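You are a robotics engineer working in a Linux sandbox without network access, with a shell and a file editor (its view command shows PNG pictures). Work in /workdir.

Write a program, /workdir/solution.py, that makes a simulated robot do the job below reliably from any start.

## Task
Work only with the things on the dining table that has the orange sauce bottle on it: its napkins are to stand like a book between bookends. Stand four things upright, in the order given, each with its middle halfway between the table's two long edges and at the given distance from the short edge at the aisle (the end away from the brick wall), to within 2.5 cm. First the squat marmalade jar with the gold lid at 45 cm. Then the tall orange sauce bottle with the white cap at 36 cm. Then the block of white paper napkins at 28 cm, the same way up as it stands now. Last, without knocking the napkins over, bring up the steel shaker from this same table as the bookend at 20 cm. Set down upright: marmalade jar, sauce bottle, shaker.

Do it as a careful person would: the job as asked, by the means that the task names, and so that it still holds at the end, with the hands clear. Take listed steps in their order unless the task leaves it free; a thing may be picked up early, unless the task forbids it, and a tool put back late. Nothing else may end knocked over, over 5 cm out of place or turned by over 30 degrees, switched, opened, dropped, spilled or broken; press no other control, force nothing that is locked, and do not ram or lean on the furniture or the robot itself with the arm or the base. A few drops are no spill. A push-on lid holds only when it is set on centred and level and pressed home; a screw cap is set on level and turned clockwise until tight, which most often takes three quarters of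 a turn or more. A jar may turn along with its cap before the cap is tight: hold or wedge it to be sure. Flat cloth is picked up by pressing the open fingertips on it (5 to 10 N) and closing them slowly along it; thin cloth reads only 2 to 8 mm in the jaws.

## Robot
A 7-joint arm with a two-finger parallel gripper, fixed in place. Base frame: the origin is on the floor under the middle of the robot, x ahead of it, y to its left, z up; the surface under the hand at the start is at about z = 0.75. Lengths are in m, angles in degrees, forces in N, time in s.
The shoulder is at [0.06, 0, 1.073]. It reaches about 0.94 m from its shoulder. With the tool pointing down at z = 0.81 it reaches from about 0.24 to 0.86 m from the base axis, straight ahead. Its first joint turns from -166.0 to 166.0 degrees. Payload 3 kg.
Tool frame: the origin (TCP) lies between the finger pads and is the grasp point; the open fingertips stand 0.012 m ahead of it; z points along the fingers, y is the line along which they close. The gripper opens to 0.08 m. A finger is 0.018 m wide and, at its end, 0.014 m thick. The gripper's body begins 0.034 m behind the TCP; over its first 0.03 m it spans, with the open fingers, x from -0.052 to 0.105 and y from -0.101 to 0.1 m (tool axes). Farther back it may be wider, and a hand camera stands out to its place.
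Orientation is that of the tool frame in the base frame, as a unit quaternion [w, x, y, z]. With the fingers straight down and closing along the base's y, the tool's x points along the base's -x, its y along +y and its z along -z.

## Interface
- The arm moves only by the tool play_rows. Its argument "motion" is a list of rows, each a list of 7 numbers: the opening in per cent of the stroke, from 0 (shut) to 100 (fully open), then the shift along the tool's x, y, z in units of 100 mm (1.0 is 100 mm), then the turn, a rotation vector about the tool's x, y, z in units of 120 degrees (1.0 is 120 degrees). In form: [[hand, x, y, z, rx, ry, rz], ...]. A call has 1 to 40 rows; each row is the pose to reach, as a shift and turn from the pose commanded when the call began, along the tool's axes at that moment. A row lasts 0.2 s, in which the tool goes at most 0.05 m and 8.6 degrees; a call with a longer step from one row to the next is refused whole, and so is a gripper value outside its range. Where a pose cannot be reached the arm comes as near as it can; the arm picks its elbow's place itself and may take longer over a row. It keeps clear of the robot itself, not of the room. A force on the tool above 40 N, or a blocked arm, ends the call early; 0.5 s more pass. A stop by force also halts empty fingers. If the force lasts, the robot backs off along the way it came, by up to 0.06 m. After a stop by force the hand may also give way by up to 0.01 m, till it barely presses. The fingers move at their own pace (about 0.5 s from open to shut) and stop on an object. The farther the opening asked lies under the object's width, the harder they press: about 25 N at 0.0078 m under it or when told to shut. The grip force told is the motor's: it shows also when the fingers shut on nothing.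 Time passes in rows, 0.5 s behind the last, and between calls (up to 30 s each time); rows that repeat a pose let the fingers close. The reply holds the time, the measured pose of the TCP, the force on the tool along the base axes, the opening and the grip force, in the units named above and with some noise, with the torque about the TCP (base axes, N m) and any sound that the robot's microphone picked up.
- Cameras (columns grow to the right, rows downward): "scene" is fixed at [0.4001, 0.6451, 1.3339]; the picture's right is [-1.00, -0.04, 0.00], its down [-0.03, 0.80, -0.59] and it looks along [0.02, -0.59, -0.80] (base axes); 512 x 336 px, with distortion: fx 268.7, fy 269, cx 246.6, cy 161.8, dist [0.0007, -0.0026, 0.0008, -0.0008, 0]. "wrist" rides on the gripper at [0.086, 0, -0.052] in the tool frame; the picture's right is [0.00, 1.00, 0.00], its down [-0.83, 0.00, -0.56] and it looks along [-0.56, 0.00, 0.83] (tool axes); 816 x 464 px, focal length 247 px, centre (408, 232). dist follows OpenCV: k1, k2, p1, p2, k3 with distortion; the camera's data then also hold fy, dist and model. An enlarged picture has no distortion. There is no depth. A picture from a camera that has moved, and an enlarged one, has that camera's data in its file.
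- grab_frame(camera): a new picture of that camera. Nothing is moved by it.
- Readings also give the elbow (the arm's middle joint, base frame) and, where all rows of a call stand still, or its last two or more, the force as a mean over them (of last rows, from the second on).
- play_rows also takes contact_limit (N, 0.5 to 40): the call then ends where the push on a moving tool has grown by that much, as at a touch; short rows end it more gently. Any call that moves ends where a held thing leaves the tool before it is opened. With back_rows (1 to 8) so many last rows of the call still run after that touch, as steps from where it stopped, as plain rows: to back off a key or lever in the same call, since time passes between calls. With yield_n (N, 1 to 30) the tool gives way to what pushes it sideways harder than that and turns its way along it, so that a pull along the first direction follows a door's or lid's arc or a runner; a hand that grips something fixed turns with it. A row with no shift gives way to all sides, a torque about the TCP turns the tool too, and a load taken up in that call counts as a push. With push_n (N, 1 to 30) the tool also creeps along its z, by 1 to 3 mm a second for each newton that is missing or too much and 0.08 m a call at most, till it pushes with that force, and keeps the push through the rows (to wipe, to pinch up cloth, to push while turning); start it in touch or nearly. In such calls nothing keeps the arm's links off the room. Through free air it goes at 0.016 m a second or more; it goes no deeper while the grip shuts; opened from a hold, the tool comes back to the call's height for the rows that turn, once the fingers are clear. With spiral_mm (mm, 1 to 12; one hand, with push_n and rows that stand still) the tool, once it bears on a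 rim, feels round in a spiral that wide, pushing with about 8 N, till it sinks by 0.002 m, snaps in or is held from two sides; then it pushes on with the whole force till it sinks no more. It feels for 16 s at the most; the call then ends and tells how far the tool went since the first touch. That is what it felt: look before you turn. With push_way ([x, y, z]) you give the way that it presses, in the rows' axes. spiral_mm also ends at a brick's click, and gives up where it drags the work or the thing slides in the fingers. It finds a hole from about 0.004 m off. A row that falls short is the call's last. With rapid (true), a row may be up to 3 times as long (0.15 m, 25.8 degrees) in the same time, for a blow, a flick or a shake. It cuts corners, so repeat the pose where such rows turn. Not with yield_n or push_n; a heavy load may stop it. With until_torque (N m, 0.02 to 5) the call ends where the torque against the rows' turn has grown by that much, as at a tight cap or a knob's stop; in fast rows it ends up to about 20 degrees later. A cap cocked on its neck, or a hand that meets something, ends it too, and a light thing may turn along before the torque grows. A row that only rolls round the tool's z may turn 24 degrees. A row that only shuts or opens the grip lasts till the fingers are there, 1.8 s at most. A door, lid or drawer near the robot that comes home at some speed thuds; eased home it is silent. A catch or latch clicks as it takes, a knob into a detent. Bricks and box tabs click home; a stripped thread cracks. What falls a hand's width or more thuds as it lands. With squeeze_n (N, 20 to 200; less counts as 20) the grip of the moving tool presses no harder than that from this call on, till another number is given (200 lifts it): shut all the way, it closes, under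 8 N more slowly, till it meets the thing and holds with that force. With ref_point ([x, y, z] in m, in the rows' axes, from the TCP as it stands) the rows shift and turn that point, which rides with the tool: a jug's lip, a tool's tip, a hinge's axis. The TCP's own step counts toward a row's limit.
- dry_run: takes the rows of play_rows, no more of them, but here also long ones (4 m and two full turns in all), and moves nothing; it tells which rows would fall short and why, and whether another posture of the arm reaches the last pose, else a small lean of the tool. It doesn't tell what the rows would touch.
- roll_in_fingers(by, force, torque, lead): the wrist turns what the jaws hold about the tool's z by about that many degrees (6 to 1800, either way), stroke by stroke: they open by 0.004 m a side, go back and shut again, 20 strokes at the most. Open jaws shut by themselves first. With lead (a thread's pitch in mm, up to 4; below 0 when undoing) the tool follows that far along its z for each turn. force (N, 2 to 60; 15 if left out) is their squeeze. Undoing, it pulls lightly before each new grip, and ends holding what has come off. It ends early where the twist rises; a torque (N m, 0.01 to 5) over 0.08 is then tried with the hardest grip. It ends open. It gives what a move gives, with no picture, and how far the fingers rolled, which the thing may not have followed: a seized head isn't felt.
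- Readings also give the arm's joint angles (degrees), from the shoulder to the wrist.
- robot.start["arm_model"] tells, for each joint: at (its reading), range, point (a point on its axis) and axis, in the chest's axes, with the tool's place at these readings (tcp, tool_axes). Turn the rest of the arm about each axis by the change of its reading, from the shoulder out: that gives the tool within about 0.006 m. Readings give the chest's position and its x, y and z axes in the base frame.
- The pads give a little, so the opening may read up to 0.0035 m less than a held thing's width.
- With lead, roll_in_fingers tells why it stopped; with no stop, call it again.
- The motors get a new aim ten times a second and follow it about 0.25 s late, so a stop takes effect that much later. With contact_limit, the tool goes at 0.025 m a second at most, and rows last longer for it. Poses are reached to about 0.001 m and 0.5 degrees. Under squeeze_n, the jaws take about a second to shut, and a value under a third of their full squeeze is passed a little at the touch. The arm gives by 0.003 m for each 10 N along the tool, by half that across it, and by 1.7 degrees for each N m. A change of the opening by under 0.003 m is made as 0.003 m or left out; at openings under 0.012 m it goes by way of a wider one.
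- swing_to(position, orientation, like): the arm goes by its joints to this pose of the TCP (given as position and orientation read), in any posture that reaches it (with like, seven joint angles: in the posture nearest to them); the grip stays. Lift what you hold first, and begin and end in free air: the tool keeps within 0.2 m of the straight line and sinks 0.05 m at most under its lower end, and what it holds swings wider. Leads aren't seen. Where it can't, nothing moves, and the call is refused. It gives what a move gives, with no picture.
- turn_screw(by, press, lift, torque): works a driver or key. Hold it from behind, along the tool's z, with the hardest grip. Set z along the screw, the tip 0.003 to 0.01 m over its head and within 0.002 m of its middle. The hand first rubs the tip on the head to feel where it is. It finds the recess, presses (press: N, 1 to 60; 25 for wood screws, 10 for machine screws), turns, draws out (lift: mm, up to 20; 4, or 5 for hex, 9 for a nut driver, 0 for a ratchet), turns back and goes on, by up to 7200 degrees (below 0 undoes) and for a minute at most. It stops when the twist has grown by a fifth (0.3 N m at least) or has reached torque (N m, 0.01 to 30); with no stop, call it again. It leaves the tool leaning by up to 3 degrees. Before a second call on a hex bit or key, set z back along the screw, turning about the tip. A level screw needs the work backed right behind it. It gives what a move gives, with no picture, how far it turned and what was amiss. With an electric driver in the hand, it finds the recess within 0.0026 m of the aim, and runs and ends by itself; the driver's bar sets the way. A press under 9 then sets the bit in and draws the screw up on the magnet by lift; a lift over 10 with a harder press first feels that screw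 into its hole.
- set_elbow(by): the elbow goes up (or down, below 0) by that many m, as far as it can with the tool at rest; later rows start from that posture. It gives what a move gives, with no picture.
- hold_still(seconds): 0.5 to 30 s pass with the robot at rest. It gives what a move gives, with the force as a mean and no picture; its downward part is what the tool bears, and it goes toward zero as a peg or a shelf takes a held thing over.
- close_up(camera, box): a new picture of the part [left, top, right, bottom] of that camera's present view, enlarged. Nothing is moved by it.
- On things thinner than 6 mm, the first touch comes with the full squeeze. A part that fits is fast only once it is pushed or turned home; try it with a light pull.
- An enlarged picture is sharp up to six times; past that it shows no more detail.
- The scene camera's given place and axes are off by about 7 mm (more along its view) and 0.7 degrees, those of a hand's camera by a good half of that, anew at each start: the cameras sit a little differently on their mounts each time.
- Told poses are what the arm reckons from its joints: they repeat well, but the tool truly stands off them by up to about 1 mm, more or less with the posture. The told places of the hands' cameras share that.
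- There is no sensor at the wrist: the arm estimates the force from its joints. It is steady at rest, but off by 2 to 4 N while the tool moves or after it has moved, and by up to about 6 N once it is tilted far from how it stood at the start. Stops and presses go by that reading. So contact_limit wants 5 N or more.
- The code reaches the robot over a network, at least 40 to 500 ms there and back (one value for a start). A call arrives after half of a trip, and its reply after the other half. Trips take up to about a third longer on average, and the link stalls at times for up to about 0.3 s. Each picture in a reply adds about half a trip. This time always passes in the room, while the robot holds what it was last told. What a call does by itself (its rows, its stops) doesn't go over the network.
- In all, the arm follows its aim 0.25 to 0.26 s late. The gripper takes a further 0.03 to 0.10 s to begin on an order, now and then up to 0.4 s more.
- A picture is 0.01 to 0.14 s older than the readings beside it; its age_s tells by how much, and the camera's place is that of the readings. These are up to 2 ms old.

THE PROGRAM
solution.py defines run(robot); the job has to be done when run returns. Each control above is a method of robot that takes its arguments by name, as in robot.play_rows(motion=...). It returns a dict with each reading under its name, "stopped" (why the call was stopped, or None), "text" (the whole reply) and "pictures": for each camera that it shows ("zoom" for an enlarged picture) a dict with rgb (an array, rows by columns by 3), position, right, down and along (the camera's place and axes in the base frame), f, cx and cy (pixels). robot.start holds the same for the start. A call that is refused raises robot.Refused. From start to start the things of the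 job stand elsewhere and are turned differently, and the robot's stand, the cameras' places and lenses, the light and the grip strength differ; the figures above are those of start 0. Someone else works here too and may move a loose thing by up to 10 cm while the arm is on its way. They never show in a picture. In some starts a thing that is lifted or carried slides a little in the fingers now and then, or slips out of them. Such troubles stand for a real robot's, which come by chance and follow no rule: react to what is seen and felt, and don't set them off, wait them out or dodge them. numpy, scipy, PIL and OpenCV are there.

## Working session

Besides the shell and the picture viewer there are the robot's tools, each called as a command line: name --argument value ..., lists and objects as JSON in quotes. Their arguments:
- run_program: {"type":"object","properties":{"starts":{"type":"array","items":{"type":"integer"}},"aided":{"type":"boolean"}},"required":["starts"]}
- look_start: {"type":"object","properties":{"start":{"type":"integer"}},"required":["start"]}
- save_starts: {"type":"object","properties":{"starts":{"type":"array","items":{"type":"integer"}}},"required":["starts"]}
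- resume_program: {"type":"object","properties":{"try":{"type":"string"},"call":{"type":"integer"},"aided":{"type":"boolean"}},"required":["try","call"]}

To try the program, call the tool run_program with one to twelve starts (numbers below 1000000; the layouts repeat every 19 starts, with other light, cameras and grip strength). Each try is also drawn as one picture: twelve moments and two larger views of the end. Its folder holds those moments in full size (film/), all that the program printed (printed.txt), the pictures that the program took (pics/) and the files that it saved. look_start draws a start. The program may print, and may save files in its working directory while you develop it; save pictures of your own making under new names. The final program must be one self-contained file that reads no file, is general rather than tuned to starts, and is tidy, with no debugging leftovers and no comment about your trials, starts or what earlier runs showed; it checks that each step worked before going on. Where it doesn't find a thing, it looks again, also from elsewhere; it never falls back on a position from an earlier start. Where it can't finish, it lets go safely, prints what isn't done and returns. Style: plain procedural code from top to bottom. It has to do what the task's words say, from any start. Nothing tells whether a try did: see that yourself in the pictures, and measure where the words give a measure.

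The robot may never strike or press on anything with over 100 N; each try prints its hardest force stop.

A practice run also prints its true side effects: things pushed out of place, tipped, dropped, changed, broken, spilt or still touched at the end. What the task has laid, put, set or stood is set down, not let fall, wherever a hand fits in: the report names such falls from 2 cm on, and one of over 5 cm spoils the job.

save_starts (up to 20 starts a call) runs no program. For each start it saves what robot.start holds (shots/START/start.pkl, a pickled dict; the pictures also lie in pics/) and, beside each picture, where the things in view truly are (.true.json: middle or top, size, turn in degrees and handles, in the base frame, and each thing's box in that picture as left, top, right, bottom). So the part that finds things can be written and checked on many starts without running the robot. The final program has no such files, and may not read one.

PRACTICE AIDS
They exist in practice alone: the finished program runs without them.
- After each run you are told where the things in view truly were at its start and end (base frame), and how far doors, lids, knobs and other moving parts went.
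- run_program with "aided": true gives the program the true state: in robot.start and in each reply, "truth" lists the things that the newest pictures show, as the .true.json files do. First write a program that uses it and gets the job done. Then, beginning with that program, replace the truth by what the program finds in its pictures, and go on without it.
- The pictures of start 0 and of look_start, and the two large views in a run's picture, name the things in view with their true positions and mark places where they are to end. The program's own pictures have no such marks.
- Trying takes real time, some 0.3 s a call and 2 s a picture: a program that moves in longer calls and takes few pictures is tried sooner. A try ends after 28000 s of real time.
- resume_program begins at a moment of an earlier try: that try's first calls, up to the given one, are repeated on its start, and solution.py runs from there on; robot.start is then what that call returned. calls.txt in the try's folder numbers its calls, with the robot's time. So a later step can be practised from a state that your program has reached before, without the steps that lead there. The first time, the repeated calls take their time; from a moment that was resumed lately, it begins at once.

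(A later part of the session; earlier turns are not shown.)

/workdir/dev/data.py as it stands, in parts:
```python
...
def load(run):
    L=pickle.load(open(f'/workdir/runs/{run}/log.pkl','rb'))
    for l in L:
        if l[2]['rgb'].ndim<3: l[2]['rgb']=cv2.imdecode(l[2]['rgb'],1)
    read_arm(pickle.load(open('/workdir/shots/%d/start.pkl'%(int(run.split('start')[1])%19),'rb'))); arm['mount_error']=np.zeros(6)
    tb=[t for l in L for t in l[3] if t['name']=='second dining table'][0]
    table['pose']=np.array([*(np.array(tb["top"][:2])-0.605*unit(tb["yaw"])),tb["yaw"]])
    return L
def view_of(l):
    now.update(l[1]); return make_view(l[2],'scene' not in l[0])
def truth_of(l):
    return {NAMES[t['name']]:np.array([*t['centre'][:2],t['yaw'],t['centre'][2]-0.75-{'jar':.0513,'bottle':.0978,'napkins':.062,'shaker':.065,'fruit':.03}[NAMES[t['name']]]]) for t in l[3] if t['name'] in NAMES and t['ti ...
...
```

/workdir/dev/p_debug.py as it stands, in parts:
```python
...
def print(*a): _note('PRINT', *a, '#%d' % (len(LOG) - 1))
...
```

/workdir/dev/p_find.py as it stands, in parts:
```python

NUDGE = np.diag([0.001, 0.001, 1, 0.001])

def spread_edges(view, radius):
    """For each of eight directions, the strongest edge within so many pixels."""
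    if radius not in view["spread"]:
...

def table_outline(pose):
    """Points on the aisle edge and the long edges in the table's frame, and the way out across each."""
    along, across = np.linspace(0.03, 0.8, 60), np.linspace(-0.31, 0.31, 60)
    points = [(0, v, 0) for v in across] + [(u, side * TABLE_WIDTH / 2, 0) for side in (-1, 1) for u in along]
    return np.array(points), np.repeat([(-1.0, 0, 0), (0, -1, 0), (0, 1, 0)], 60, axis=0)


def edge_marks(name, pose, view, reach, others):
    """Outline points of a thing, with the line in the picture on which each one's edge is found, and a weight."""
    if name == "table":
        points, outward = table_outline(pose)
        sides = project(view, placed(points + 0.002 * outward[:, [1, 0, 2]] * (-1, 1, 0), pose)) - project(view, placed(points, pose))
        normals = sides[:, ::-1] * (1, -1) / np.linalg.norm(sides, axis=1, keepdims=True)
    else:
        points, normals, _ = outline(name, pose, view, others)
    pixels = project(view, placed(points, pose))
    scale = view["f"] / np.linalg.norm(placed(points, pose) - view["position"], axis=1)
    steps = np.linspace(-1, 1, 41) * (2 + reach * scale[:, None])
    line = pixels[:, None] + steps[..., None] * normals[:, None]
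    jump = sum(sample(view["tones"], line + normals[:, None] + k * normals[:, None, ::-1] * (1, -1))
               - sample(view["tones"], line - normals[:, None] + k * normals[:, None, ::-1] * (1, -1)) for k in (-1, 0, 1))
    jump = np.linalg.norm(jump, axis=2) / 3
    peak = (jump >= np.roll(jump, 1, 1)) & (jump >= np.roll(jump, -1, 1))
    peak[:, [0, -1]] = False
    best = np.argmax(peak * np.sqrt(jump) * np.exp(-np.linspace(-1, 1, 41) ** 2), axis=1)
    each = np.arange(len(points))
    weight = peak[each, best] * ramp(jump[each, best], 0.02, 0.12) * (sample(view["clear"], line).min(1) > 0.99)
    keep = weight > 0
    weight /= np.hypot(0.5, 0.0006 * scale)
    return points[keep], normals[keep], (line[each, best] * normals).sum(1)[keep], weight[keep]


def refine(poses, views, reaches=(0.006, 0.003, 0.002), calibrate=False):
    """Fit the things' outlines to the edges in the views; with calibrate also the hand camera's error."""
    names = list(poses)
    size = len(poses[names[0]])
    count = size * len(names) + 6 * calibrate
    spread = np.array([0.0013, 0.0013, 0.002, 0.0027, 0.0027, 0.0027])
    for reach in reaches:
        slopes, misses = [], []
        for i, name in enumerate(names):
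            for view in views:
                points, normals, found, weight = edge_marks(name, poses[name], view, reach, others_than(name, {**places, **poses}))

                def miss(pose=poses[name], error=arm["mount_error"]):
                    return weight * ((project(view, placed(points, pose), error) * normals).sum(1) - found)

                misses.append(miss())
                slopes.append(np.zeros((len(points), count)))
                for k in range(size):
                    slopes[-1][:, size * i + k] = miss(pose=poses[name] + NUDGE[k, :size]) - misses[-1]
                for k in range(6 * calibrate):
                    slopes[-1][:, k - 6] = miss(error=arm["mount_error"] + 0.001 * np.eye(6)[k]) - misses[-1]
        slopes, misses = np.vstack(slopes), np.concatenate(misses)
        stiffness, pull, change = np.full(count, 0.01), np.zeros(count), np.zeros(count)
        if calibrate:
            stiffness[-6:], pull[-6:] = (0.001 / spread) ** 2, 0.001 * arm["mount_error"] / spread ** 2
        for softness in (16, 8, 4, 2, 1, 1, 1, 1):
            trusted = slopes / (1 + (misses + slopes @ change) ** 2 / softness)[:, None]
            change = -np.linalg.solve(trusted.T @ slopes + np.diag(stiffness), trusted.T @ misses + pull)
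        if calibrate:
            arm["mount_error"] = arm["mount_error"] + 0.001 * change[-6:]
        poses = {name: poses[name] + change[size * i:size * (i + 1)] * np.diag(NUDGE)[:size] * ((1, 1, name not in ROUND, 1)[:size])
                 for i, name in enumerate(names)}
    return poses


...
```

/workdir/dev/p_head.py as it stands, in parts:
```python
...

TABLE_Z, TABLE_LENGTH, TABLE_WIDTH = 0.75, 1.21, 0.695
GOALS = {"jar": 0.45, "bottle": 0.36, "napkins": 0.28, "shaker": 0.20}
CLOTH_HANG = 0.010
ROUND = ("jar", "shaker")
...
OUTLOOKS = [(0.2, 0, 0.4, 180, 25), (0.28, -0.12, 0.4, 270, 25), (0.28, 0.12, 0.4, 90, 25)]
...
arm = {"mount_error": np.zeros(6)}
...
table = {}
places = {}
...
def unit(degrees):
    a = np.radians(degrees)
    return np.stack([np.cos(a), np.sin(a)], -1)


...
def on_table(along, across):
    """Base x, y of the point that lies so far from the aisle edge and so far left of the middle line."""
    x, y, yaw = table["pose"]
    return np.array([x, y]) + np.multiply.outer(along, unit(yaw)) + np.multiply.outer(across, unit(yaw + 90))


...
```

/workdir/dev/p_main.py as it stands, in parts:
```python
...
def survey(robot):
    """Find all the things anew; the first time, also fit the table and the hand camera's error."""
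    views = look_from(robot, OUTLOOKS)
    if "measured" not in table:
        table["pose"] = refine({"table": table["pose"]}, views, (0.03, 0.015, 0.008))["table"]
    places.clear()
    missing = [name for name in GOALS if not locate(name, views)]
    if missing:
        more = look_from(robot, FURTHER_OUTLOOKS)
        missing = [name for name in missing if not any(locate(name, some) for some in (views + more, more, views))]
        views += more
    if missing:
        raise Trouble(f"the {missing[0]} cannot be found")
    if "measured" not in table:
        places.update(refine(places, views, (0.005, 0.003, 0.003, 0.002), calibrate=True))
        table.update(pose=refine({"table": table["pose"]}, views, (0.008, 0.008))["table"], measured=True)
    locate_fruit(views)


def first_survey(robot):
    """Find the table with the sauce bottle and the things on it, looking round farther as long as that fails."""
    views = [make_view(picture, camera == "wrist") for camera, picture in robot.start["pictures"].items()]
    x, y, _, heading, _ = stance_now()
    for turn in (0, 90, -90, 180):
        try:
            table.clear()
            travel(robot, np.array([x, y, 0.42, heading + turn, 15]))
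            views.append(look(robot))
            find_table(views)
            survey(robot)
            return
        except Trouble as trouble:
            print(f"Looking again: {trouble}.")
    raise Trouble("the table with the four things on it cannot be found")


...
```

```bash
cd /workdir && python - <<'E'
import re
def sub(f,a,b):
    s=open(f).read(); assert s.count(a)==1,(f,a,s.count(a)); open(f,'w').write(s.replace(a,b))
sub('dev/p_find.py','np.sqrt(jump)','jump ** (2 if name == "table" else 0.5)')
sub('dev/p_find.py','[0.0013, 0.0013, 0.002, 0.0027, 0.0027, 0.0027]','[0.0022, 0.0022, 0.004, 0.004, 0.004, 0.004]')
sub('dev/p_find.py','def table_outline(pose):','def table_outline():')
sub('dev/p_find.py','points, outward = table_outline(pose)','points, outward = table_outline()')
sub('dev/p_head.py','1.21, 0.695','1.21, 0.697')
sub('dev/p_head.py','CLOTH_HANG = 0.010','CLOTH_HANG = 0.012')
sub('dev/p_main.py','''    """Find all the things anew; the first time, also fit the table and the hand camera's error."""
    views = look_from(robot, OUTLOOKS)
    if "measured" not in table:
        table["pose"] = refine({"table": table["pose"]}, views, (0.03, 0.015, 0.008))["table"]
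''','''    """Measure the table and the hand camera's error, and find all the things anew."""
    views = look_from(robot, OUTLOOKS)
    rough = refine({"table": table["pose"]}, views, (0.06, 0.04, 0.025))
    table["pose"] = refine(rough, views, (0.015, 0.01, 0.008), calibrate=True)["table"]
''')
sub('dev/p_main.py','''    if "measured" not in table:
        places.update(refine(places, views, (0.005, 0.003, 0.003, 0.002), calibrate=True))
        table.update(pose=refine({"table": table["pose"]}, views, (0.008, 0.008))["table"], measured=True)
''','''    poses = refine({"table": table["pose"], **places}, views, (0.008, 0.005, 0.003, 0.002), calibrate=True)
    table["pose"] = poses.pop("table")
    places.update(poses)
''')
E
cat > /tmp/t20.py <<'E'
exec(open('/workdir/dev/data.py').read())
exec(open('/workdir/dev/p_main.py').read())
from multiprocessing import Pool
C=pickle.load(open('/tmp/cache1.pkl','rb')); R=pickle.load(open('/tmp/mount.pkl','rb'))
_st=search_table
def one(run):
    global look_from, search_table
    L=load(run); c=C[run]; table['pose']=c['t0']; places.clear(); tt=c['true_table']; Rm=np.array([unit(tt[2]),unit(tt[2]+90)]); s=run
    I=[i for i,l in enumerate(L) if 'look_from' in l[0]]
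    for idx in (I[:3],I[-3:]):
        sc=[]
        def search_table(n,v):
            r=_st(n,v); sc.append('%.2f'%r[1]); return r
        look_from=lambda robot,o:[view_of(L[i]) for i in idx]
        T={}
        for i in idx: T.update(truth_of(L[i]))
        try: survey(None)
        except Trouble as e: s+=str(e)
        s+=' | %s %s %s %s'%((1000*(Rm@(on_table(0.32,0)-tt[:2])-(0.32,0))).round(),' '.join(sc),[round(1000*np.linalg.norm(places[n][:2]-T[n][:2])) for n in GOALS if n in places],(1000*arm['mount_error']-R[run]).round()+0)
    return s
cv2.setNumThreads(1)
for s in Pool(2).imap(one,list(C)): print(s,flush=True)
E
time OMP_NUM_THREADS=1 OPENBLAS_NUM_THREADS=1 python /tmp/t20.py
```

```text
007_start2 | [-3.  0.] 0.88 0.79 0.85 0.87 [0, 0, 1, 0] [ 0.  0. -1.  0. -1.  0.] | [-3.  1.] 0.77 0.85 0.85 0.91 [1, 1, 1, 0] [ 0. -1.  0.  0. -1. -1.]
007_start23 | [-3. -1.] 0.88 0.84 0.80 0.91 [1, 1, 1, 2] [-1. -1. -1. -1.  0. -6.] | [-3. -0.] 0.75 0.83 0.86 0.91 [1, 0, 0, 1] [ 0. -1. -1. -1.  0. -3.]
007_start35 | [-3.  1.] 0.84 0.83 0.83 0.90 [1, 1, 1, 1] [ 0. -1.  0. -1. -1. -3.] | [-3.  1.] 0.75 0.86 0.89 0.91 [1, 1, 1, 0] [ 0.  0.  0. -1.  0.  1.]
007_start6 | [-4.  1.] 0.90 0.86 0.89 0.87 [2, 1, 1, 2] [ 0.  0.  0. -2.  0.  6.] | [-4.  1.] 0.76 0.84 0.86 0.91 [2, 2, 1, 1] [ 0. -1.  0. -2.  1.  3.]
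008_start19 | [-3.  1.] 0.90 0.83 0.78 0.82 [2, 0, 1, 2] [0. 0. 0. 1. 0. 6.] | [-3.  1.] 0.73 0.83 0.84 0.90 [0, 1, 1, 1] [ 0.  0.  0. -1.  0. -1.]
008_start20 | [-3.  1.] 0.86 0.83 0.83 0.89 [2, 1, 1, 0] [ 0. -2. -1. -3. -1.  2.] | [-3.  1.] 0.67 0.80 0.83 0.90 [2, 0, 0, 1] [ 0. -1. -1. -2. -1.  2.]
008_start22 | [-3.  1.] 0.87 0.87 0.85 0.91 [1, 1, 0, 0] [ 0.  0. -1.  0.  0. -1.] | [-4.  1.] 0.74 0.85 0.87 0.92 [0, 1, 1, 1] [-1.  0.  0.  0.  1. -6.]
008_start24 | [-3.  0.] 0.88 0.83 0.86 0.91 [0, 1, 0, 1] [ 0.  1.  0.  2. -1. -3.] | [-4.  1.] 0.78 0.83 0.87 0.90 [0, 1, 0, 1] [ 1.  1.  0.  2. -2.  1.]
008_start26 | [-4.  0.] 0.88 0.85 0.84 0.90 [1, 1, 1, 2] [-1.  0. -1. -1.  1. -5.] | [-4.  0.] 0.73 0.83 0.87 0.91 [0, 1, 0, 1] [-1.  0. -1.  0.  1. -4.]
008_start27 | [-3. -1.] 0.87 0.84 0.83 0.88 [2, 0, 2, 2] [ 0.  0. -1.  0.  1. -2.] | [-2. -0.] 0.69 0.84 0.83 0.90 [1, 1, 2, 1] [ 1.  1. -1.  3. -1.  4.]
008_start28 | [-4.  1.] 0.86 0.85 0.86 0.90 [2, 1, 1, 2] [ 2.  0. -1.  0. -3.  7.] | [-5.  1.] 0.74 0.84 0.88 0.91 [1, 1, 1, 1] [ 1.  1. -1.  1. -2.  5.]
008_start29 | [-3.  1.] 0.88 0.88 0.90 0.91 [0, 0, 1, 1] [ 0.  0.  0.  0.  0. -1.] | [-4.  1.] 0.77 0.83 0.89 0.91 [1, 1, 1, 1] [ 0.  1.  0.  0.  0. -2.]
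008_start30 | [-3. -0.] 0.76 0.87 0.86 0.91 [1, 0, 1, 1] [ 0. -1. -1. -1. -1.  0.] | [-3. -0.] 0.75 0.84 0.88 0.90 [1, 0, 1, 0] [ 0.  0. -1.  1. -1.  0.]
008_start31 | [-3. -0.] 0.89 0.86 0.83 0.91 [3, 2, 1, 3] [ -3.   0.  -1.   1.   3. -10.] | [-4.  0.] 0.80 0.83 0.87 0.93 [0, 1, 1, 0] [0. 0. 0. 2. 1. 0.]
008_start32 | [-4. -0.] 0.88 0.83 0.81 0.92 [1, 1, 1, 0] [ 0.  0. -1.  0.  0.  0.] | [-4. -1.] 0.74 0.82 0.85 0.91 [0, 1, 1, 0] [0. 0. 0. 1. 0. 0.]
008_start33 | [-4. -1.] 0.89 0.83 0.84 0.89 [2, 1, 1, 1] [ 1. -1. -1.  0. -1.  4.] | [-3. -1.] 0.68 0.84 0.87 0.89 [0, 0, 0, 1] [ 0.  0. -1.  0. -1.  0.]
009_start21 | [-3. -0.] 0.88 0.82 0.87 0.90 [1, 1, 0, 1] [-1. -2. -1. -3.  1.  0.] | [-3. -0.] 0.81 0.84 0.88 0.91 [1, 1, 0, 1] [ 0. -2.  0. -4.  0.  5.]
009_start25 | [-4.  0.] 0.89 0.86 0.90 0.91 [2, 0, 0, 2] [ 1.  0.  0. -1. -1.  6.] | [-4.  0.] 0.82 0.84 0.86 0.91 [1, 1, 0, 0] [ 0.  0.  0. -1.  0.  1.]
009_start34 | [-4.  1.] 0.89 0.89 0.91 0.92 [1, 1, 1, 1] [ 0.  0.  0.  1.  0. -2.] | [-4.  1.] 0.82 0.86 0.87 0.91 [1, 1, 0, 1] [ 0.  1.  0.  2.  0. -2.]
009_start36 | [-4. -0.] 0.89 0.81 0.89 0.92 [0, 0, 0, 1] [ 0.  0.  0.  1. -1. -1.] | [-4. -0.] 0.80 0.86 0.87 0.91 [0, 1, 1, 0] [ 1.  0.  0.  1. -1.  3.]
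009_start37 | [-2. -0.] 0.88 0.85 0.88 0.89 [1, 1, 1, 3] [-1. -1. -1.  0.  1. -4.] | [-2. -0.] 0.77 0.82 0.83 0.91 [2, 0, 1, 2] [ 0.  0. -1.  1.  1.  0.]
009_start38 | [-1. -2.] 0.89 0.88 0.84 0.90 [2, 2, 2, 3] [-1. -2. -1. -3.  4.  1.] | [-2. -2.] 0.78 0.85 0.90 0.90 [1, 1, 1, 1] [-1. -2.  0. -2.  3.  3.]
009_start39 | [-2. -0.] 0.87 0.88 0.88 0.91 [1, 0, 0, 1] [-1.  0. -1. -1.  1. -1.] | [-2. -0.] 0.75 0.86 0.88 0.89 [0, 1, 0, 1] [0. 0. 0. 0. 0. 2.]
009_start40 | [-3.  1.] 0.87 0.83 0.83 0.92 [1, 1, 1, 1] [ 0. -1. -1. -1. -1.  0.] | [-3.  1.] 0.81 0.82 0.87 0.89 [2, 1, 1, 1] [ 0. -1.  0. -2. -1.  0.]
009_start41 | [-3.  1.] 0.87 0.87 0.90 0.91 [1, 1, 1, 1] [ 1.  0.  0.  1. -1.  0.] | [-3.  0.] 0.80 0.86 0.91 0.92 [1, 1, 1, 1] [ 0.  0.  0.  1.  0. -3.]
009_start42 | [-2.  0.] 0.89 0.88 0.87 0.92 [1, 1, 2, 2] [ 0.  0. -1.  1.  0. -4.] | [-2. -0.] 0.77 0.83 0.84 0.91 [2, 1, 1, 1] [ 0.  0. -1.  1. -1. -5.]
009_start43 | [-4. -1.] 0.90 0.84 0.85 0.90 [1, 2, 1, 2] [-2.  2. -1.  3.  1. -8.] | [-4. -0.] 0.74 0.84 0.83 0.90 [1, 1, 1, 0] [ 0.  1.  0.  1.  0. -3.]
009_start44 | [-3. -1.] 0.88 0.87 0.89 0.91 [1, 1, 1, 1] [ 1. -1. -1. -1. -1.  1.] | [-3. -1.] 0.71 0.88 0.87 0.90 [1, 1, 1, 1] [ 0.  0.  0.  0.  0. -2.]
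real	5m2.464s
user	9m56.788s
sys	0m3.002s
```

```bash
cd /workdir && cat dev/p_arm.py dev/p_plan.py dev/build.sh
```

```text
# ---------------------------------------------------------------- the arm
# A stance of the tool is x, y, height over the table, heading of its camera side, tilt towards that side.

def tool_frames(stances):
    stances = np.atleast_2d(stances)
    turn = Rotation.from_euler("ZY", stances[:, 3:5] * (1, -1), degrees=True).as_matrix()
    return stances[:, :3] + (0, 0, TABLE_Z), turn @ np.diag([1.0, -1, -1])


def heading_of(axes):
    return np.degrees(np.arctan2(axes[..., 0, 1], -axes[..., 1, 1]))


def tool_now():
    w, x, y, z = now["orientation"]
    return np.array(now["position"]), Rotation.from_quat([x, y, z, w]).as_matrix()


def stance_now():
    position, axes = tool_now()
    return np.array([*(position - (0, 0, TABLE_Z)), heading_of(axes), np.degrees(np.arctan2(axes[2, 0], -axes[2, 2]))])


def read_arm(start):
    arm.update({key: np.array(start["arm_model"][key], float)
                for key in ("at", "range", "point", "axis", "tcp", "tool_axes")})
    arm["axis"] /= np.linalg.norm(arm["axis"], axis=1, keepdims=True)
    arm["chest"] = np.array(start["chest position"])
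    now.update(start, opening=STROKE)
    position, axes = tool_now()
    arm["camera"] = (start["pictures"]["wrist"]["position"] - position) @ axes


def forward(joints):
    """Position and axes of the tool, and a point and the axis of each joint."""
    turn, shift = np.tile(np.eye(3), (len(joints), 1, 1)), arm["chest"]
    points, axes = [], []
    for j, (point, axis) in enumerate(zip(arm["point"], arm["axis"])):
        points.append(turn @ point + shift)
        axes.append(turn @ axis)
        turn = turn @ Rotation.from_rotvec(np.outer(joints[:, j] - arm["at"][j], axis), degrees=True).as_matrix()
        shift = points[-1] - turn @ point
    return turn @ arm["tcp"] + shift, turn @ arm["tool_axes"].T, np.stack(points, 1), np.stack(axes, 1)


def postures(stances):
    """Elbow-up joint angles for each stance, and whether they reach it with room to spare."""
    position, axes = tool_frames(stances)
    wrist = position - 0.2 * axes[:, :, 2] - arm["chest"] - arm["point"][0]
    low, high = arm["range"][:, 0] + 6, arm["range"][:, 1] - 6
    low[3] = 45
    joints = np.tile([0.0, 10, 0, 110, 0, 60, 0], (len(position), 1))
    joints[:, 0] = np.degrees(np.arctan2(wrist[:, 1], wrist[:, 0]))
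    joints[:, 6] = 135 - (heading_of(axes) - joints[:, 0] - 45) % 360
    for i in range(45):
        joints = np.clip(joints, low, high)
        at, turn, points, spins = forward(joints)
        error = np.hstack([position - at, 0.2 * Rotation.from_matrix(axes @ turn.transpose(0, 2, 1)).as_rotvec()])
        slopes = np.concatenate([np.cross(spins, at[:, None] - points), 0.2 * spins], 2)
        step = np.zeros_like(joints)
        step[:, 2] = -0.3 * np.radians(joints[:, 2]) * (i < 30)
        rest = error - np.einsum("nj,njk->nk", step, slopes)
        step += (slopes @ np.linalg.solve(slopes.transpose(0, 2, 1) @ slopes + 4e-4 * np.eye(6), rest[..., None]))[..., 0]
        joints = joints + np.degrees(step) * 0.3 / np.maximum(0.3, np.abs(step).max(1, keepdims=True))
    return np.clip(joints, low, high), np.linalg.norm(error, axis=1) < 0.001


def follow(robot, stances, **options):
    """Play stances as rows. Returns why the arm stopped early, or None."""
    for first in range(0, len(stances), 38):
        position, axes = tool_now()
        targets, turns = tool_frames(stances[first:first + 38])
        rows = np.column_stack([np.full(len(targets), 100 * now["opening"] / STROKE), (targets - position) @ axes / 0.1,
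                                Rotation.from_matrix(axes.T @ turns).as_rotvec(degrees=True) / 120]).tolist()
        now.update(robot.play_rows(motion=rows + rows[-1:], **options))
        if now["stopped"]:
            return now["stopped"]
    return None


def eased(path, speed):
    """Rows along a path of stances that start and end softly."""
    steps = np.diff(path, axis=0)
    seconds = np.maximum(np.linalg.norm(steps[:, :3], axis=1) / speed, np.linalg.norm(steps[:, 3:], axis=1) / 25)
    clock = np.concatenate([[0], np.cumsum(seconds + 1e-6)])
    count = int(clock[-1] / 0.2) + 4
    pace = np.minimum(np.minimum(np.arange(1, count + 1), np.arange(count, 0, -1)), 4)
    moments = np.cumsum(pace) / pace.sum() * clock[-1]
    return np.column_stack([np.interp(moments, clock, column) for column in path.T])


def glide(robot, stance, speed=0.12, **options):
    start = stance_now()
    start[3] = stance[3] + wrap(start[3] - stance[3])
    return follow(robot, eased(np.array([start, stance]), speed), **options)


def raised(stance, by):
    return stance + np.array([0, 0, by, 0, 0])


def rise(robot):
    stance = stance_now()
    if stance[2] < TRAVEL_HEIGHT - 0.01:
        glide(robot, raised(stance, TRAVEL_HEIGHT - stance[2]))


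def travel(robot, stance):
    """Bring the empty hand to a stance by way of the free air over the things."""
    rise(robot)
    above = raised(stance, max(0, TRAVEL_HEIGHT - stance[2]))
    position, axes = tool_frames(above)
    x, y, z, w = Rotation.from_matrix(axes[0]).as_quat().tolist()
    try:
        now.update(robot.swing_to(position=position[0].tolist(), orientation=[w, x, y, z],
                                  like=postures(above)[0][0].tolist()))
    except robot.Refused as refusal:
        raise Trouble(f"the arm cannot swing there ({refusal})")
    if now["stopped"]:
        raise Trouble(f"the arm was stopped on its way ({now['stopped']})")


def set_fingers(robot, opening):
    now["opening"] = opening
    now.update(robot.play_rows(motion=[[100 * opening / STROKE, 0, 0, 0, 0, 0, 0]] * 3, squeeze_n=25))


# ---------------------------------------------------------------- planning

def block(xs, ys, zs, radius):
    return np.array([(x, y, z, radius) for x in xs for y in ys for z in zs])


def hand_balls(opening):
    """Balls (x, y, z, radius in the tool frame) that cover fingers, gripper, camera and flange."""
    sides = np.array([-1, 1])
    lens = arm["camera"]
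    return np.vstack([
        block([0], sides * (opening / 2 + 0.005), [0.003], 0.011),
        block([0], sides * (opening / 2 + 0.013), [-0.012, -0.028], 0.014),
        block([-0.012, 0.012], np.linspace(-0.085, 0.085, 9), [-0.052, -0.082], 0.02),
        block([-0.036], [-0.012, 0.012], [-0.055, -0.085], 0.019),
        block([lens[0] + 0.008], [lens[1]], [lens[2] - 0.012], 0.028),
        block([0.055], [0], [-0.085], 0.02),
        block([0], [0.055], [-0.11], 0.028),
        block([0.04], [-0.04], [-0.14], 0.042),
        block([0], [0], [-0.13, -0.17, -0.21], 0.052)])


def gaps(balls, others):
    """The least distance from each set of balls to the table and to the things that stand on it."""
    height = balls[..., 2] - TABLE_Z
    least = np.full(height.shape, np.inf)
    for name, (x, y, yaw) in others.items():
        offset = balls[..., :2] - (x, y)
        lengthwise, crosswise = np.abs(offset @ unit(yaw)), np.abs(offset @ unit(yaw + 90))
        for half_length, half_width, corner, top in PRISMS[name]:
            a, b = lengthwise - half_length + corner, crosswise - half_width + corner
            beside = np.hypot(np.maximum(a, 0), np.maximum(b, 0)) + np.minimum(np.maximum(a, b), 0) - corner
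            over = height - top
            least = np.minimum(least, np.hypot(np.maximum(beside, 0), np.maximum(over, 0))
                               + np.minimum(np.maximum(beside, over), 0))
    return (least - balls[..., 3]).min(-1)


def hand_gaps(stances, opening, others):
    position, axes = tool_frames(stances)
    balls = np.tile(hand_balls(opening), (len(position), 1, 1))
    balls[..., :3] = position[:, None] + balls[..., :3] @ axes.transpose(0, 2, 1)
    return gaps(balls, others)


def forearm_gaps(joints, others):
    _, _, points, spins = forward(joints)
    elbow, wrist = points[:, 3], points[:, 5]
    centres = [wrist + k * spins[:, 5] for k in (-0.06, 0, 0.06)] + [wrist + k * (elbow - wrist) for k in (0.2, 0.4, 0.6)]
    return gaps(np.concatenate([np.stack(centres, 1), np.full((len(joints), 6, 1), 0.07)], 2), others)


def thing_gaps(name, poses, lift, others):
    """The least distance from a thing at each of these poses (x, y, yaw) to the other things."""
    half_length, half_width, corner, _ = PRISMS[name][0]
    lengthwise = np.linspace(-1, 1, 7)[:, None] * (half_length - max(corner, 0.6 * half_width))
    balls = np.zeros((len(poses), 7, 4)) + (0, 0, TABLE_Z + lift + half_width / 2, half_width)
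    balls[..., :2] = poses[:, None, :2] + lengthwise * unit(poses[:, None, 2])
    return gaps(balls, others)


def holding(name, poses, angle, tilt):
    """Stances that hold a thing at these poses, the tool's heading being its yaw plus angle."""
    hold = HOLDS[name]
    poses = np.atleast_2d(poses)
    heading = poses[:, 2] + angle
    tilt = np.broadcast_to(tilt, heading.shape)
    cos, sin = unit(np.abs(tilt)).T
    height = np.maximum(hold.lowest, hold.top - (0.028 - hold.rim * sin) / cos)
    return np.column_stack([poses[:, :2] - hold.offset * unit(heading), height, heading, tilt])


def release_opening(name):
    return min(STROKE, HOLDS[name].width + 0.026)


def rate(stances, opening, others):
    """A cost for coming straight down to each stance (infinite if that can't be done), and the last joint's angle."""
    joints, reached = postures(stances)
    high_joints, high_reached = postures(np.column_stack([stances[:, :2], np.full(len(stances), TRAVEL_HEIGHT), stances[:, 3:]]))
    gap = np.minimum(hand_gaps(stances, opening, others), forearm_gaps(joints, others))
    cost = (200 * np.maximum(0, 0.035 - gap)) ** 2 + np.maximum(0, np.abs(joints[:, 6] + 45) - 120) / 15
    cost += np.maximum(0, 65 - joints[:, 3]) / 10 + np.abs(joints[:, 2]) / 10 + np.abs(joints[:, 4]) / 60
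    fit = reached & high_reached & (np.abs(joints - high_joints).max(1) < 70) & (gap > 0.007)
    return np.where(fit, cost, np.inf), joints[:, 6]


def plan_carry(name, start, end, angle, tilt, others):
    """The shortest curve with room round it that takes a thing low over the table from start to end, or None."""
    t = np.linspace(0, 1, 30)[:, None]
    bows = [np.zeros(2)] + [length * unit(table["pose"][2] + way) for length in (0.1, 0.22, 0.36) for way in range(0, 360, 45)]
    curves = []
    for out in bows:
        for back in bows:
            poses = start + (end - start) * t * t * (3 - 2 * t)
            poses[:, :2] += 3 * t * (1 - t) * ((1 - t) * out + t * back)
            if inside_table(poses).min() > min(0.06, inside_table(start) - 0.002):
                curves.append(poses)
    scored = []
    for poses in curves:
        length = np.linalg.norm(np.diff(poses[:, :2], axis=0), axis=1)
        gap = thing_gaps(name, poses, CARRY, others)
        scored.append((length.sum() + 4000 * length @ np.maximum(0, 0.04 - gap[1:]) ** 2, length, gap, poses))
    best, best_cost = None, np.inf
    for cost, length, gap, poses in sorted(scored, key=lambda entry: entry[0]):
        if cost >= best_cost:
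            break
        stances = holding(name, poses, angle, tilt)
        gap = np.min([gap, hand_gaps(raised(stances, CARRY), HOLDS[name].width, others),
                      hand_gaps(stances, release_opening(name), others) + 0.007], axis=0)
        cost = length.sum() + 4000 * length @ np.maximum(0, 0.04 - gap[1:]) ** 2
        if cost < best_cost and gap.min() > min(0.01, gap[0] - 0.001, gap[-1] - 0.001):
            joints, reached = postures(stances)
            if reached.all() and np.abs(np.diff(joints, axis=0)).max() < 30 and forearm_gaps(joints, others).min() > 0.004:
                best, best_cost = stances, cost
    return best


def others_than(name, things=places):
    return {other: pose for other, pose in things.items() if other != name}


def plan_move(name, target, things=places):
    """Choose how to hold a thing and how it is turned at the target. Returns angle, tilt and the end pose, or None."""
    start, others = things[name], others_than(name, things)
    square = wrap(table["pose"][2] + 90 - start[2], 180)
    angles = (0, 180) if name == "napkins" else range(0, 360, 15)
    turns = range(-90, 91, 15) if name in ROUND else (square, square - 180, square + 180)
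    angle, tilt, turn = np.array([(a, b, c) for a in angles for b in HOLDS[name].tilts for c in turns], float).T
    ends = np.column_stack([np.tile(target, (len(turn), 1)), start[2] + turn])
    pick_cost, pick_joint = rate(holding(name, np.tile(start, (len(turn), 1)), angle, tilt), release_opening(name), others)
    put_cost, put_joint = rate(holding(name, ends, angle, tilt), release_opening(name), others)
    cost = pick_cost + put_cost + np.abs(turn) / 45 + np.abs(tilt) / 10 + (tilt < 0)
    if name == "bottle":
        cost += np.abs(wrap(angle - 90, 180)) / 15
    cost[(np.abs(put_joint - pick_joint + turn) > 120) | (thing_gaps(name, ends, 0, others) < 0.005)] = np.inf
    for i in np.argsort(cost)[:12]:
        if np.isfinite(cost[i]) and plan_carry(name, start, ends[i], angle[i], tilt[i], others) is not None:
            return angle[i], tilt[i], ends[i]
    return None


def goal(name):
    return on_table(GOALS[name] - CLOTH_HANG, 0)


def plan_room(name):
    """Choose a neighbour to set aside so that a thing can be moved. Returns the neighbour and the plan for it."""
    spots = on_table(*np.meshgrid(np.arange(0.09, 0.6, 0.06), (-0.26, -0.2, 0.2, 0.26))).reshape(-1, 2)
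    for neighbour in [other for other in ("shaker", "bottle", "jar", "napkins") if other != name and other in places]:
        others = others_than(neighbour)
        if plan_move(name, goal(name), others) is None:
            continue
        poses = np.column_stack([spots, np.full(len(spots), table["pose"][2] + 90)])
        room = np.minimum(thing_gaps(neighbour, poses, 0, others), 0.12)
        for i in np.argsort(np.linalg.norm(spots - places[neighbour][:2], axis=1) - 4 * room)[:12]:
            plan = plan_move(neighbour, spots[i])
            if plan is not None and plan_move(name, goal(name), {**others, neighbour: plan[2]}) is not None:
                return neighbour, plan
    raise Trouble(f"there is no safe way to move the {name}")
cd /workdir/dev; cat p_head.py p_arm.py p_plan.py p_see.py p_find.py p_main.py > ../solution.py
[ "$1" = debug ] && cat p_debug.py >> ../solution.py
python -m py_compile ../solution.py; wc -l ../solution.py; rm -rf ../__pycache__
```

```bash
cd /workdir && python - <<'E'
def sub(f,a,b):
    s=open(f).read(); assert s.count(a)==1,(f,a,s.count(a)); open(f,'w').write(s.replace(a,b))
sub('dev/p_main.py','''            table.clear()
''','''            table.clear()
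            arm["mount_error"] = np.zeros(6)
''')
sub('dev/p_find.py','''
NUDGE = np.diag([0.001, 0.001, 1, 0.001])

''','''

''')
s=open('dev/p_find.py').read()
s=s.replace('''    count = size * len(names) + 6 * calibrate
''','''    nudge = np.diag([0.001, 0.001, 1])
    count = 3 * len(names) + 6 * calibrate
''').replace('''    size = len(poses[names[0]])
''','').replace('''for k in range(size):
                    slopes[-1][:, size * i + k] = miss(pose=poses[name] + NUDGE[k, :size]) - misses[-1]''','''for k in range(3):
                    slopes[-1][:, 3 * i + k] = miss(pose=poses[name] + nudge[k]) - misses[-1]''').replace('''        poses = {name: poses[name] + change[size * i:size * (i + 1)] * np.diag(NUDGE)[:size] * ((1, 1, name not in ROUND, 1)[:size])
                 for i, name in enumerate(names)}''','''        poses = {name: poses[name] + change[3 * i:3 * i + 3] @ nudge * (1, 1, name not in ROUND) for i, name in enumerate(names)}''')
open('dev/p_find.py','w').write(s)
E
grep -n "NUDGE\|size" dev/p_find.py dev/p_main.py; grep -n "refine(" dev/p_*.py; sh dev/build.sh debug
```

```text
dev/p_find.py:126:    """Place a pale rectangle of the table's size, with something orange on it, in the views. Returns its match."""
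dev/p_find.py:62:def refine(poses, views, reaches=(0.006, 0.003, 0.002), calibrate=False):
dev/p_find.py:113:    fits = [refine({name: start}, views)[name] for start in starts]
dev/p_main.py:21:    rough = refine({"table": table["pose"]}, views, (0.06, 0.04, 0.025))
dev/p_main.py:22:    table["pose"] = refine(rough, views, (0.015, 0.01, 0.008), calibrate=True)["table"]
dev/p_main.py:31:    poses = refine({"table": table["pose"], **places}, views, (0.008, 0.005, 0.003, 0.002), calibrate=True)
985 ../solution.py
```

run_program --starts '[45,46,47,48,49,50,51,52,53,54,55,56]' --aided true

```text
start 45: the program ran to its end; ended at 266 s after 143 calls; force stops 0; side effects: none; picture: runs/010_start45/film.png
truly, at the start (base frame, m): orange marmalade jar middle [0.621, 0.257, 0.801], turned -124.0 degrees; second dining table top [0.7, 0.601, 0.75], turned 45.0 degrees; burger sauce bottle middle [0.433, 0.26, 0.848], turned 135.0 degrees; paper napkins middle [0.388, 0.407, 0.812], turned 135.0 degrees; oregano shaker middle [0.177, 0.417, 0.815], turned 45.0 degrees; burger sauce bottle flip lid middle [0.433, 0.26, 0.95], turned to -0.0 degrees (shut 0.0, open 150.0); lid middle [0.621, 0.257, 0.849], turned -124.0 degrees
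truly, at the end (base frame, m): orange marmalade jar middle [0.581, 0.481, 0.801], turned -123.0 degrees; second dining table top [0.7, 0.601, 0.75], turned 45.0 degrees; burger sauce bottle middle [0.517, 0.418, 0.848], turned 139.0 degrees; paper napkins middle [0.46, 0.36, 0.812], turned 135.0 degrees; oregano shaker middle [0.404, 0.304, 0.815], turned 45.0 degrees; burger sauce bottle flip lid middle [0.517, 0.418, 0.95], turned to -0.0 degrees (shut 0.0, open 150.0); lid middle [0.581, 0.481, 0.849], turned -123.0 degrees; fruit box middle [0.445, 0.686, 0.78], turned 45.0 degrees
truly, parts that move: burger sauce bottle flip lid turns from 0 (shut) to 150 (open) degrees: -0 at the start, -0 to -0 on the way, -0 at the end

start 46: the program ran to its end; ended at 294 s after 164 calls; force stops 0; side effects: none; picture: runs/010_start46/film.png
truly, at the start (base frame, m): orange marmalade jar middle [0.745, 0.385, 0.801], turned -42.0 degrees; second dining table top [0.771, 0.601, 0.75], turned 45.0 degrees; burger sauce bottle middle [0.558, 0.138, 0.848], turned 135.0 degrees; paper napkins middle [0.431, 0.4, 0.812], turned 135.0 degrees; oregano shaker middle [0.247, 0.417, 0.815], turned 45.0 degrees
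truly, at the end (base frame, m): orange marmalade jar middle [0.652, 0.48, 0.801], turned -41.0 degrees; second dining table top [0.771, 0.601, 0.75], turned 45.0 degrees; burger sauce bottle middle [0.587, 0.417, 0.848], turned 139.0 degrees; paper napkins middle [0.532, 0.36, 0.812], turned 135.0 degrees; oregano shaker middle [0.474, 0.304, 0.815], turned 45.0 degrees; burger sauce bottle flip lid middle [0.587, 0.417, 0.95], turned to -0.0 degrees (shut 0.0, open 150.0); lid middle [0.652, 0.48, 0.849], turned -41.0 degrees; fruit box middle [0.516, 0.686, 0.78], turned 45.0 degrees
truly, parts that move: burger sauce bottle flip lid turns from 0 (shut) to 150 (open) degrees: -0 at the start, -0 to -0 on the way, -0 at the end

start 47: the program ran to its end; ended at 245 s after 138 calls; force stops 0; side effects: none; picture: runs/010_start47/film.png
truly, at the start (base frame, m): orange marmalade jar middle [0.749, 0.351, 0.801], turned 40.0 degrees; second dining table top [0.771, 0.601, 0.75], turned 45.0 degrees; burger sauce bottle middle [0.537, 0.219, 0.848], turned 135.0 degrees; paper napkins middle [0.455, 0.405, 0.812], turned 135.0 degrees; oregano shaker middle [0.247, 0.417, 0.815], turned 45.0 degrees
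truly, at the end (base frame, m): orange marmalade jar middle [0.651, 0.481, 0.801], turned 40.0 degrees; second dining table top [0.771, 0.601, 0.75], turned 45.0 degrees; burger sauce bottle middle [0.587, 0.416, 0.848], turned 136.0 degrees; paper napkins middle [0.532, 0.359, 0.812], turned 135.0 degrees; oregano shaker middle [0.474, 0.305, 0.815], turned 45.0 degrees; burger sauce bottle flip lid middle [0.587, 0.416, 0.95], turned to -0.0 degrees (shut 0.0, open 150.0); lid middle [0.651, 0.481, 0.849], turned 40.0 degrees; fruit box middle [0.516, 0.686, 0.78], turned 45.0 degrees
truly, parts that move: burger sauce bottle flip lid turns from 0 (shut) to 150 (open) degrees: -0 at the start, -0 to -0 on the way, -0 at the end

start 48: the program ran to its end; ended at 252 s after 138 calls; force stops 0; side effects: none; picture: runs/010_start48/film.png
truly, at the start (base frame, m): orange marmalade jar middle [0.655, 0.365, 0.801], turned 163.0 degrees; second dining table top [0.771, 0.601, 0.75], turned 45.0 degrees; burger sauce bottle middle [0.604, 0.27, 0.848], turned 135.0 degrees; paper napkins middle [0.479, 0.505, 0.812], turned 135.0 degrees; oregano shaker middle [0.247, 0.417, 0.815], turned 45.0 degrees; burger sauce bottle flip lid middle [0.604, 0.27, 0.95], turned to -0.0 degrees (shut 0.0, open 150.0); lid middle [0.655, 0.365, 0.849], turned 163.0 degrees
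truly, at the end (base frame, m): orange marmalade jar middle [0.652, 0.481, 0.801], turned 148.0 degrees; second dining table top [0.771, 0.601, 0.75], turned 45.0 degrees; burger sauce bottle middle [0.587, 0.416, 0.848], turned 133.0 degrees; paper napkins middle [0.531, 0.36, 0.812], turned 135.0 degrees; oregano shaker middle [0.473, 0.304, 0.815], turned 36.0 degrees; burger sauce bottle flip lid middle [0.587, 0.417, 0.95], turned to -0.0 degrees (shut 0.0, open 150.0); lid middle [0.652, 0.481, 0.849], turned 148.0 degrees; fruit box middle [0.516, 0.686, 0.78], turned 45.0 degrees
truly, parts that move: burger sauce bottle flip lid turns from 0 (shut) to 150 (open) degrees: -0 at the start, -0 to -0 on the way, -0 at the end

start 49: the program ran to its end; ended at 283 s after 167 calls; force stops 0; side effects: none; picture: runs/010_start49/film.png
truly, at the start (base frame, m): orange marmalade jar middle [0.624, 0.225, 0.801], turned -145.0 degrees; second dining table top [0.7, 0.601, 0.75], turned 45.0 degrees; burger sauce bottle middle [0.522, 0.297, 0.848], turned 135.0 degrees; paper napkins middle [0.396, 0.508, 0.812], turned 135.0 degrees; oregano shaker middle [0.177, 0.417, 0.815], turned 45.0 degrees; burger sauce bottle flip lid middle [0.522, 0.297, 0.95], turned to -0.0 degrees (shut 0.0, open 150.0)
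truly, at the end (base frame, m): orange marmalade jar middle [0.578, 0.481, 0.801], turned -147.0 degrees; second dining table top [0.7, 0.601, 0.75], turned 45.0 degrees; burger sauce bottle middle [0.517, 0.417, 0.848], turned 136.0 degrees; paper napkins middle [0.459, 0.36, 0.812], turned 135.0 degrees; oregano shaker middle [0.403, 0.304, 0.815], turned 39.0 degrees; burger sauce bottle flip lid middle [0.517, 0.417, 0.95], turned to -0.0 degrees (shut 0.0, open 150.0); lid middle [0.578, 0.481, 0.849], turned -147.0 degrees; fruit box middle [0.446, 0.686, 0.78], turned 45.0 degrees
truly, parts that move: burger sauce bottle flip lid turns from 0 (shut) to 150 (open) degrees: -0 at the start, -0 to -0 on the way, -0 at the end

start 50: the program ran to its end; ended at 274 s after 153 calls; force stops 0; side effects: none; picture: runs/010_start50/film.png
truly, at the start (base frame, m): orange marmalade jar middle [0.72, 0.428, 0.801], turned -130.0 degrees; second dining table top [0.665, 0.636, 0.75], turned 45.0 degrees; burger sauce bottle middle [0.431, 0.324, 0.848], turned 135.0 degrees; paper napkins middle [0.347, 0.462, 0.812], turned 135.0 degrees; oregano shaker middle [0.142, 0.453, 0.815], turned 45.0 degrees; burger sauce bottle flip lid middle [0.431, 0.325, 0.95], turned to -0.0 degrees (shut 0.0, open 150.0)
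truly, at the end (base frame, m): orange marmalade jar middle [0.547, 0.515, 0.801], turned -131.0 degrees; second dining table top [0.665, 0.636, 0.75], turned 45.0 degrees; burger sauce bottle middle [0.482, 0.453, 0.848], turned 132.0 degrees; paper napkins middle [0.424, 0.396, 0.812], turned 135.0 degrees; oregano shaker middle [0.368, 0.341, 0.815], turned 46.0 degrees; burger sauce bottle flip lid middle [0.483, 0.453, 0.95], turned to -0.0 degrees (shut 0.0, open 150.0); lid middle [0.547, 0.515, 0.849], turned -131.0 degrees; fruit box middle [0.41, 0.721, 0.78], turned 45.0 degrees
truly, parts that move: burger sauce bottle flip lid turns from 0 (shut) to 150 (open) degrees: -0 at the start, -0 to -0 on the way, -0 at the end

start 51: the program ran to its end; ended at 248 s after 143 calls; force stops 0; side effects: none; picture: runs/010_start51/film.png
truly, at the start (base frame, m): orange marmalade jar middle [0.753, 0.482, 0.801], turned -157.0 degrees; second dining table top [0.7, 0.672, 0.75], turned 45.0 degrees; burger sauce bottle middle [0.576, 0.243, 0.848], turned 135.0 degrees; paper napkins middle [0.367, 0.5, 0.812], turned 135.0 degrees; oregano shaker middle [0.177, 0.488, 0.815], turned 45.0 degrees; burger sauce bottle flip lid middle [0.577, 0.243, 0.95], turned to -0.0 degrees (shut 0.0, open 150.0)
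truly, at the end (base frame, m): orange marmalade jar middle [0.581, 0.551, 0.801], turned -157.0 degrees; second dining table top [0.7, 0.672, 0.75], turned 45.0 degrees; burger sauce bottle middle [0.518, 0.489, 0.848], turned 134.0 degrees; paper napkins middle [0.461, 0.433, 0.812], turned 135.0 degrees; oregano shaker middle [0.403, 0.375, 0.815], turned 45.0 degrees; burger sauce bottle flip lid middle [0.518, 0.489, 0.95], turned to -0.0 degrees (shut 0.0, open 150.0); lid middle [0.581, 0.551, 0.849], turned -157.0 degrees; fruit box middle [0.445, 0.757, 0.78], turned 45.0 degrees
truly, parts that move: burger sauce bottle flip lid turns from 0 (shut) to 150 (open) degrees: -0 at the start, -0 to -0 on the way, -0 at the end

start 52: the program ran to its end; ended at 563 s after 229 calls; force stops 0; side effects: shaker tipped; picture: runs/010_start52/film.png
truly, at the start (base frame, m): orange marmalade jar middle [0.726, 0.288, 0.801], turned 53.0 degrees; second dining table top [0.771, 0.601, 0.75], turned 45.0 degrees; burger sauce bottle middle [0.55, 0.182, 0.848], turned 135.0 degrees; paper napkins middle [0.417, 0.394, 0.812], turned 135.0 degrees; oregano shaker middle [0.248, 0.417, 0.815], turned 45.0 degrees
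truly, at the end (base frame, m): orange marmalade jar middle [0.651, 0.48, 0.801], turned 52.0 degrees; second dining table top [0.771, 0.601, 0.75], turned 45.0 degrees; burger sauce bottle middle [0.588, 0.417, 0.848], turned 137.0 degrees; paper napkins middle [0.532, 0.359, 0.812], turned 135.0 degrees; oregano shaker middle [0.388, 0.478, 0.784], turned -49.0 degrees; burger sauce bottle flip lid middle [0.588, 0.417, 0.95], turned to -0.0 degrees (shut 0.0, open 150.0); lid middle [0.651, 0.48, 0.849], turned 52.0 degrees; fruit box middle [0.516, 0.686, 0.78], turned 45.0 degrees
truly, parts that move: burger sauce bottle flip lid turns from 0 (shut) to 150 (open) degrees: -0 at the start, -0 to -0 on the way, -0 at the end

start 53: the program ran to its end; ended at 251 s after 154 calls; force stops 0; side effects: none; picture: runs/010_start53/film.png
truly, at the start (base frame, m): orange marmalade jar middle [0.646, 0.446, 0.801], turned -33.0 degrees; second dining table top [0.771, 0.601, 0.75], turned 45.0 degrees; burger sauce bottle middle [0.417, 0.236, 0.848], turned 135.0 degrees; paper napkins middle [0.421, 0.37, 0.812], turned 135.0 degrees; oregano shaker middle [0.247, 0.417, 0.815], turned 45.0 degrees
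truly, at the end (base frame, m): orange marmalade jar middle [0.65, 0.481, 0.801], turned -33.0 degrees; second dining table top [0.771, 0.601, 0.75], turned 45.0 degrees; burger sauce bottle middle [0.589, 0.419, 0.848], turned 132.0 degrees; paper napkins middle [0.529, 0.363, 0.812], turned 135.0 degrees; oregano shaker middle [0.473, 0.303, 0.815], turned 44.0 degrees; burger sauce bottle flip lid middle [0.589, 0.419, 0.95], turned to -0.0 degrees (shut 0.0, open 150.0); lid middle [0.65, 0.481, 0.849], turned -33.0 degrees; fruit box middle [0.516, 0.686, 0.78], turned 45.0 degrees
truly, parts that move: burger sauce bottle flip lid turns from 0 (shut) to 150 (open) degrees: -0 at the start, -0 to -0 on the way, -0 at the end

start 54: the program ran to its end; ended at 280 s after 141 calls; force stops 0; side effects: none; picture: runs/010_start54/film.png
truly, at the start (base frame, m): orange marmalade jar middle [0.53, 0.38, 0.801], turned -49.0 degrees; second dining table top [0.771, 0.672, 0.75], turned 45.0 degrees; burger sauce bottle middle [0.518, 0.284, 0.848], turned 135.0 degrees; paper napkins middle [0.44, 0.486, 0.812], turned 135.0 degrees; oregano shaker middle [0.248, 0.488, 0.815], turned 45.0 degrees; burger sauce bottle flip lid middle [0.518, 0.284, 0.95], turned to -0.0 degrees (shut 0.0, open 150.0)
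truly, at the end (base frame, m): orange marmalade jar middle [0.65, 0.551, 0.801], turned -140.0 degrees; second dining table top [0.771, 0.672, 0.75], turned 45.0 degrees; burger sauce bottle middle [0.585, 0.488, 0.848], turned 135.0 degrees; paper napkins middle [0.53, 0.431, 0.812], turned 135.0 degrees; oregano shaker middle [0.474, 0.375, 0.815], turned 45.0 degrees; burger sauce bottle flip lid middle [0.586, 0.488, 0.95], turned to -0.0 degrees (shut 0.0, open 150.0); lid middle [0.65, 0.551, 0.849], turned -140.0 degrees; fruit box middle [0.516, 0.756, 0.78], turned 45.0 degrees
truly, parts that move: burger sauce bottle flip lid turns from 0 (shut) to 150 (open) degrees: -0 at the start, -0 to -0 on the way, -0 at the end

start 55: the program ran to its end; ended at 350 s after 198 calls; force stops 0; side effects: none; picture: runs/010_start55/film.png
truly, at the start (base frame, m): orange marmalade jar middle [0.751, 0.433, 0.801], turned 122.0 degrees; second dining table top [0.771, 0.672, 0.75], turned 45.0 degrees; burger sauce bottle middle [0.481, 0.273, 0.848], turned 135.0 degrees; paper napkins middle [0.423, 0.457, 0.812], turned 135.0 degrees; oregano shaker middle [0.247, 0.488, 0.815], turned 45.0 degrees; burger sauce bottle flip lid middle [0.481, 0.273, 0.95], turned to -0.0 degrees (shut 0.0, open 150.0)
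truly, at the end (base frame, m): orange marmalade jar middle [0.65, 0.551, 0.801], turned 120.0 degrees; second dining table top [0.771, 0.672, 0.75], turned 45.0 degrees; burger sauce bottle middle [0.585, 0.486, 0.848], turned 140.0 degrees; paper napkins middle [0.53, 0.428, 0.812], turned 136.0 degrees; oregano shaker middle [0.473, 0.372, 0.815], turned 45.0 degrees; burger sauce bottle flip lid middle [0.585, 0.486, 0.95], turned to -0.0 degrees (shut 0.0, open 150.0); lid middle [0.65, 0.551, 0.849], turned 120.0 degrees; fruit box middle [0.516, 0.757, 0.78], turned 45.0 degrees
truly, parts that move: burger sauce bottle flip lid turns from 0 (shut) to 150 (open) degrees: -0 at the start, -0 to 0.4 on the way, -0 at the end

start 56: the program ran to its end; ended at 299 s after 153 calls; force stops 0; side effects: none; picture: runs/010_start56/film.png
truly, at the start (base frame, m): orange marmalade jar middle [0.55, 0.204, 0.801], turned -69.0 degrees; second dining table top [0.736, 0.566, 0.75], turned 45.0 degrees; burger sauce bottle middle [0.479, 0.117, 0.848], turned 135.0 degrees; paper napkins middle [0.352, 0.353, 0.812], turned 135.0 degrees; oregano shaker middle [0.212, 0.382, 0.815], turned 45.0 degrees; burger sauce bottle flip lid middle [0.479, 0.117, 0.95], turned to -0.0 degrees (shut 0.0, open 150.0); lid middle [0.55, 0.204, 0.849], turned -69.0 degrees
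truly, at the end (base frame, m): orange marmalade jar middle [0.617, 0.444, 0.801], turned -83.0 degrees; second dining table top [0.736, 0.566, 0.75], turned 45.0 degrees; burger sauce bottle middle [0.554, 0.382, 0.848], turned 133.0 degrees; paper napkins middle [0.495, 0.326, 0.812], turned 135.0 degrees; oregano shaker middle [0.441, 0.267, 0.815], turned 45.0 degrees; burger sauce bottle flip lid middle [0.554, 0.382, 0.95], turned to -0.0 degrees (shut 0.0, open 150.0); lid middle [0.617, 0.444, 0.849], turned -83.0 degrees; fruit box middle [0.481, 0.65, 0.78], turned 45.0 degrees
truly, parts that move: burger sauce bottle flip lid turns from 0 (shut) to 150 (open) degrees: -0 at the start, -0 to -0 on the way, -0 at the end
```

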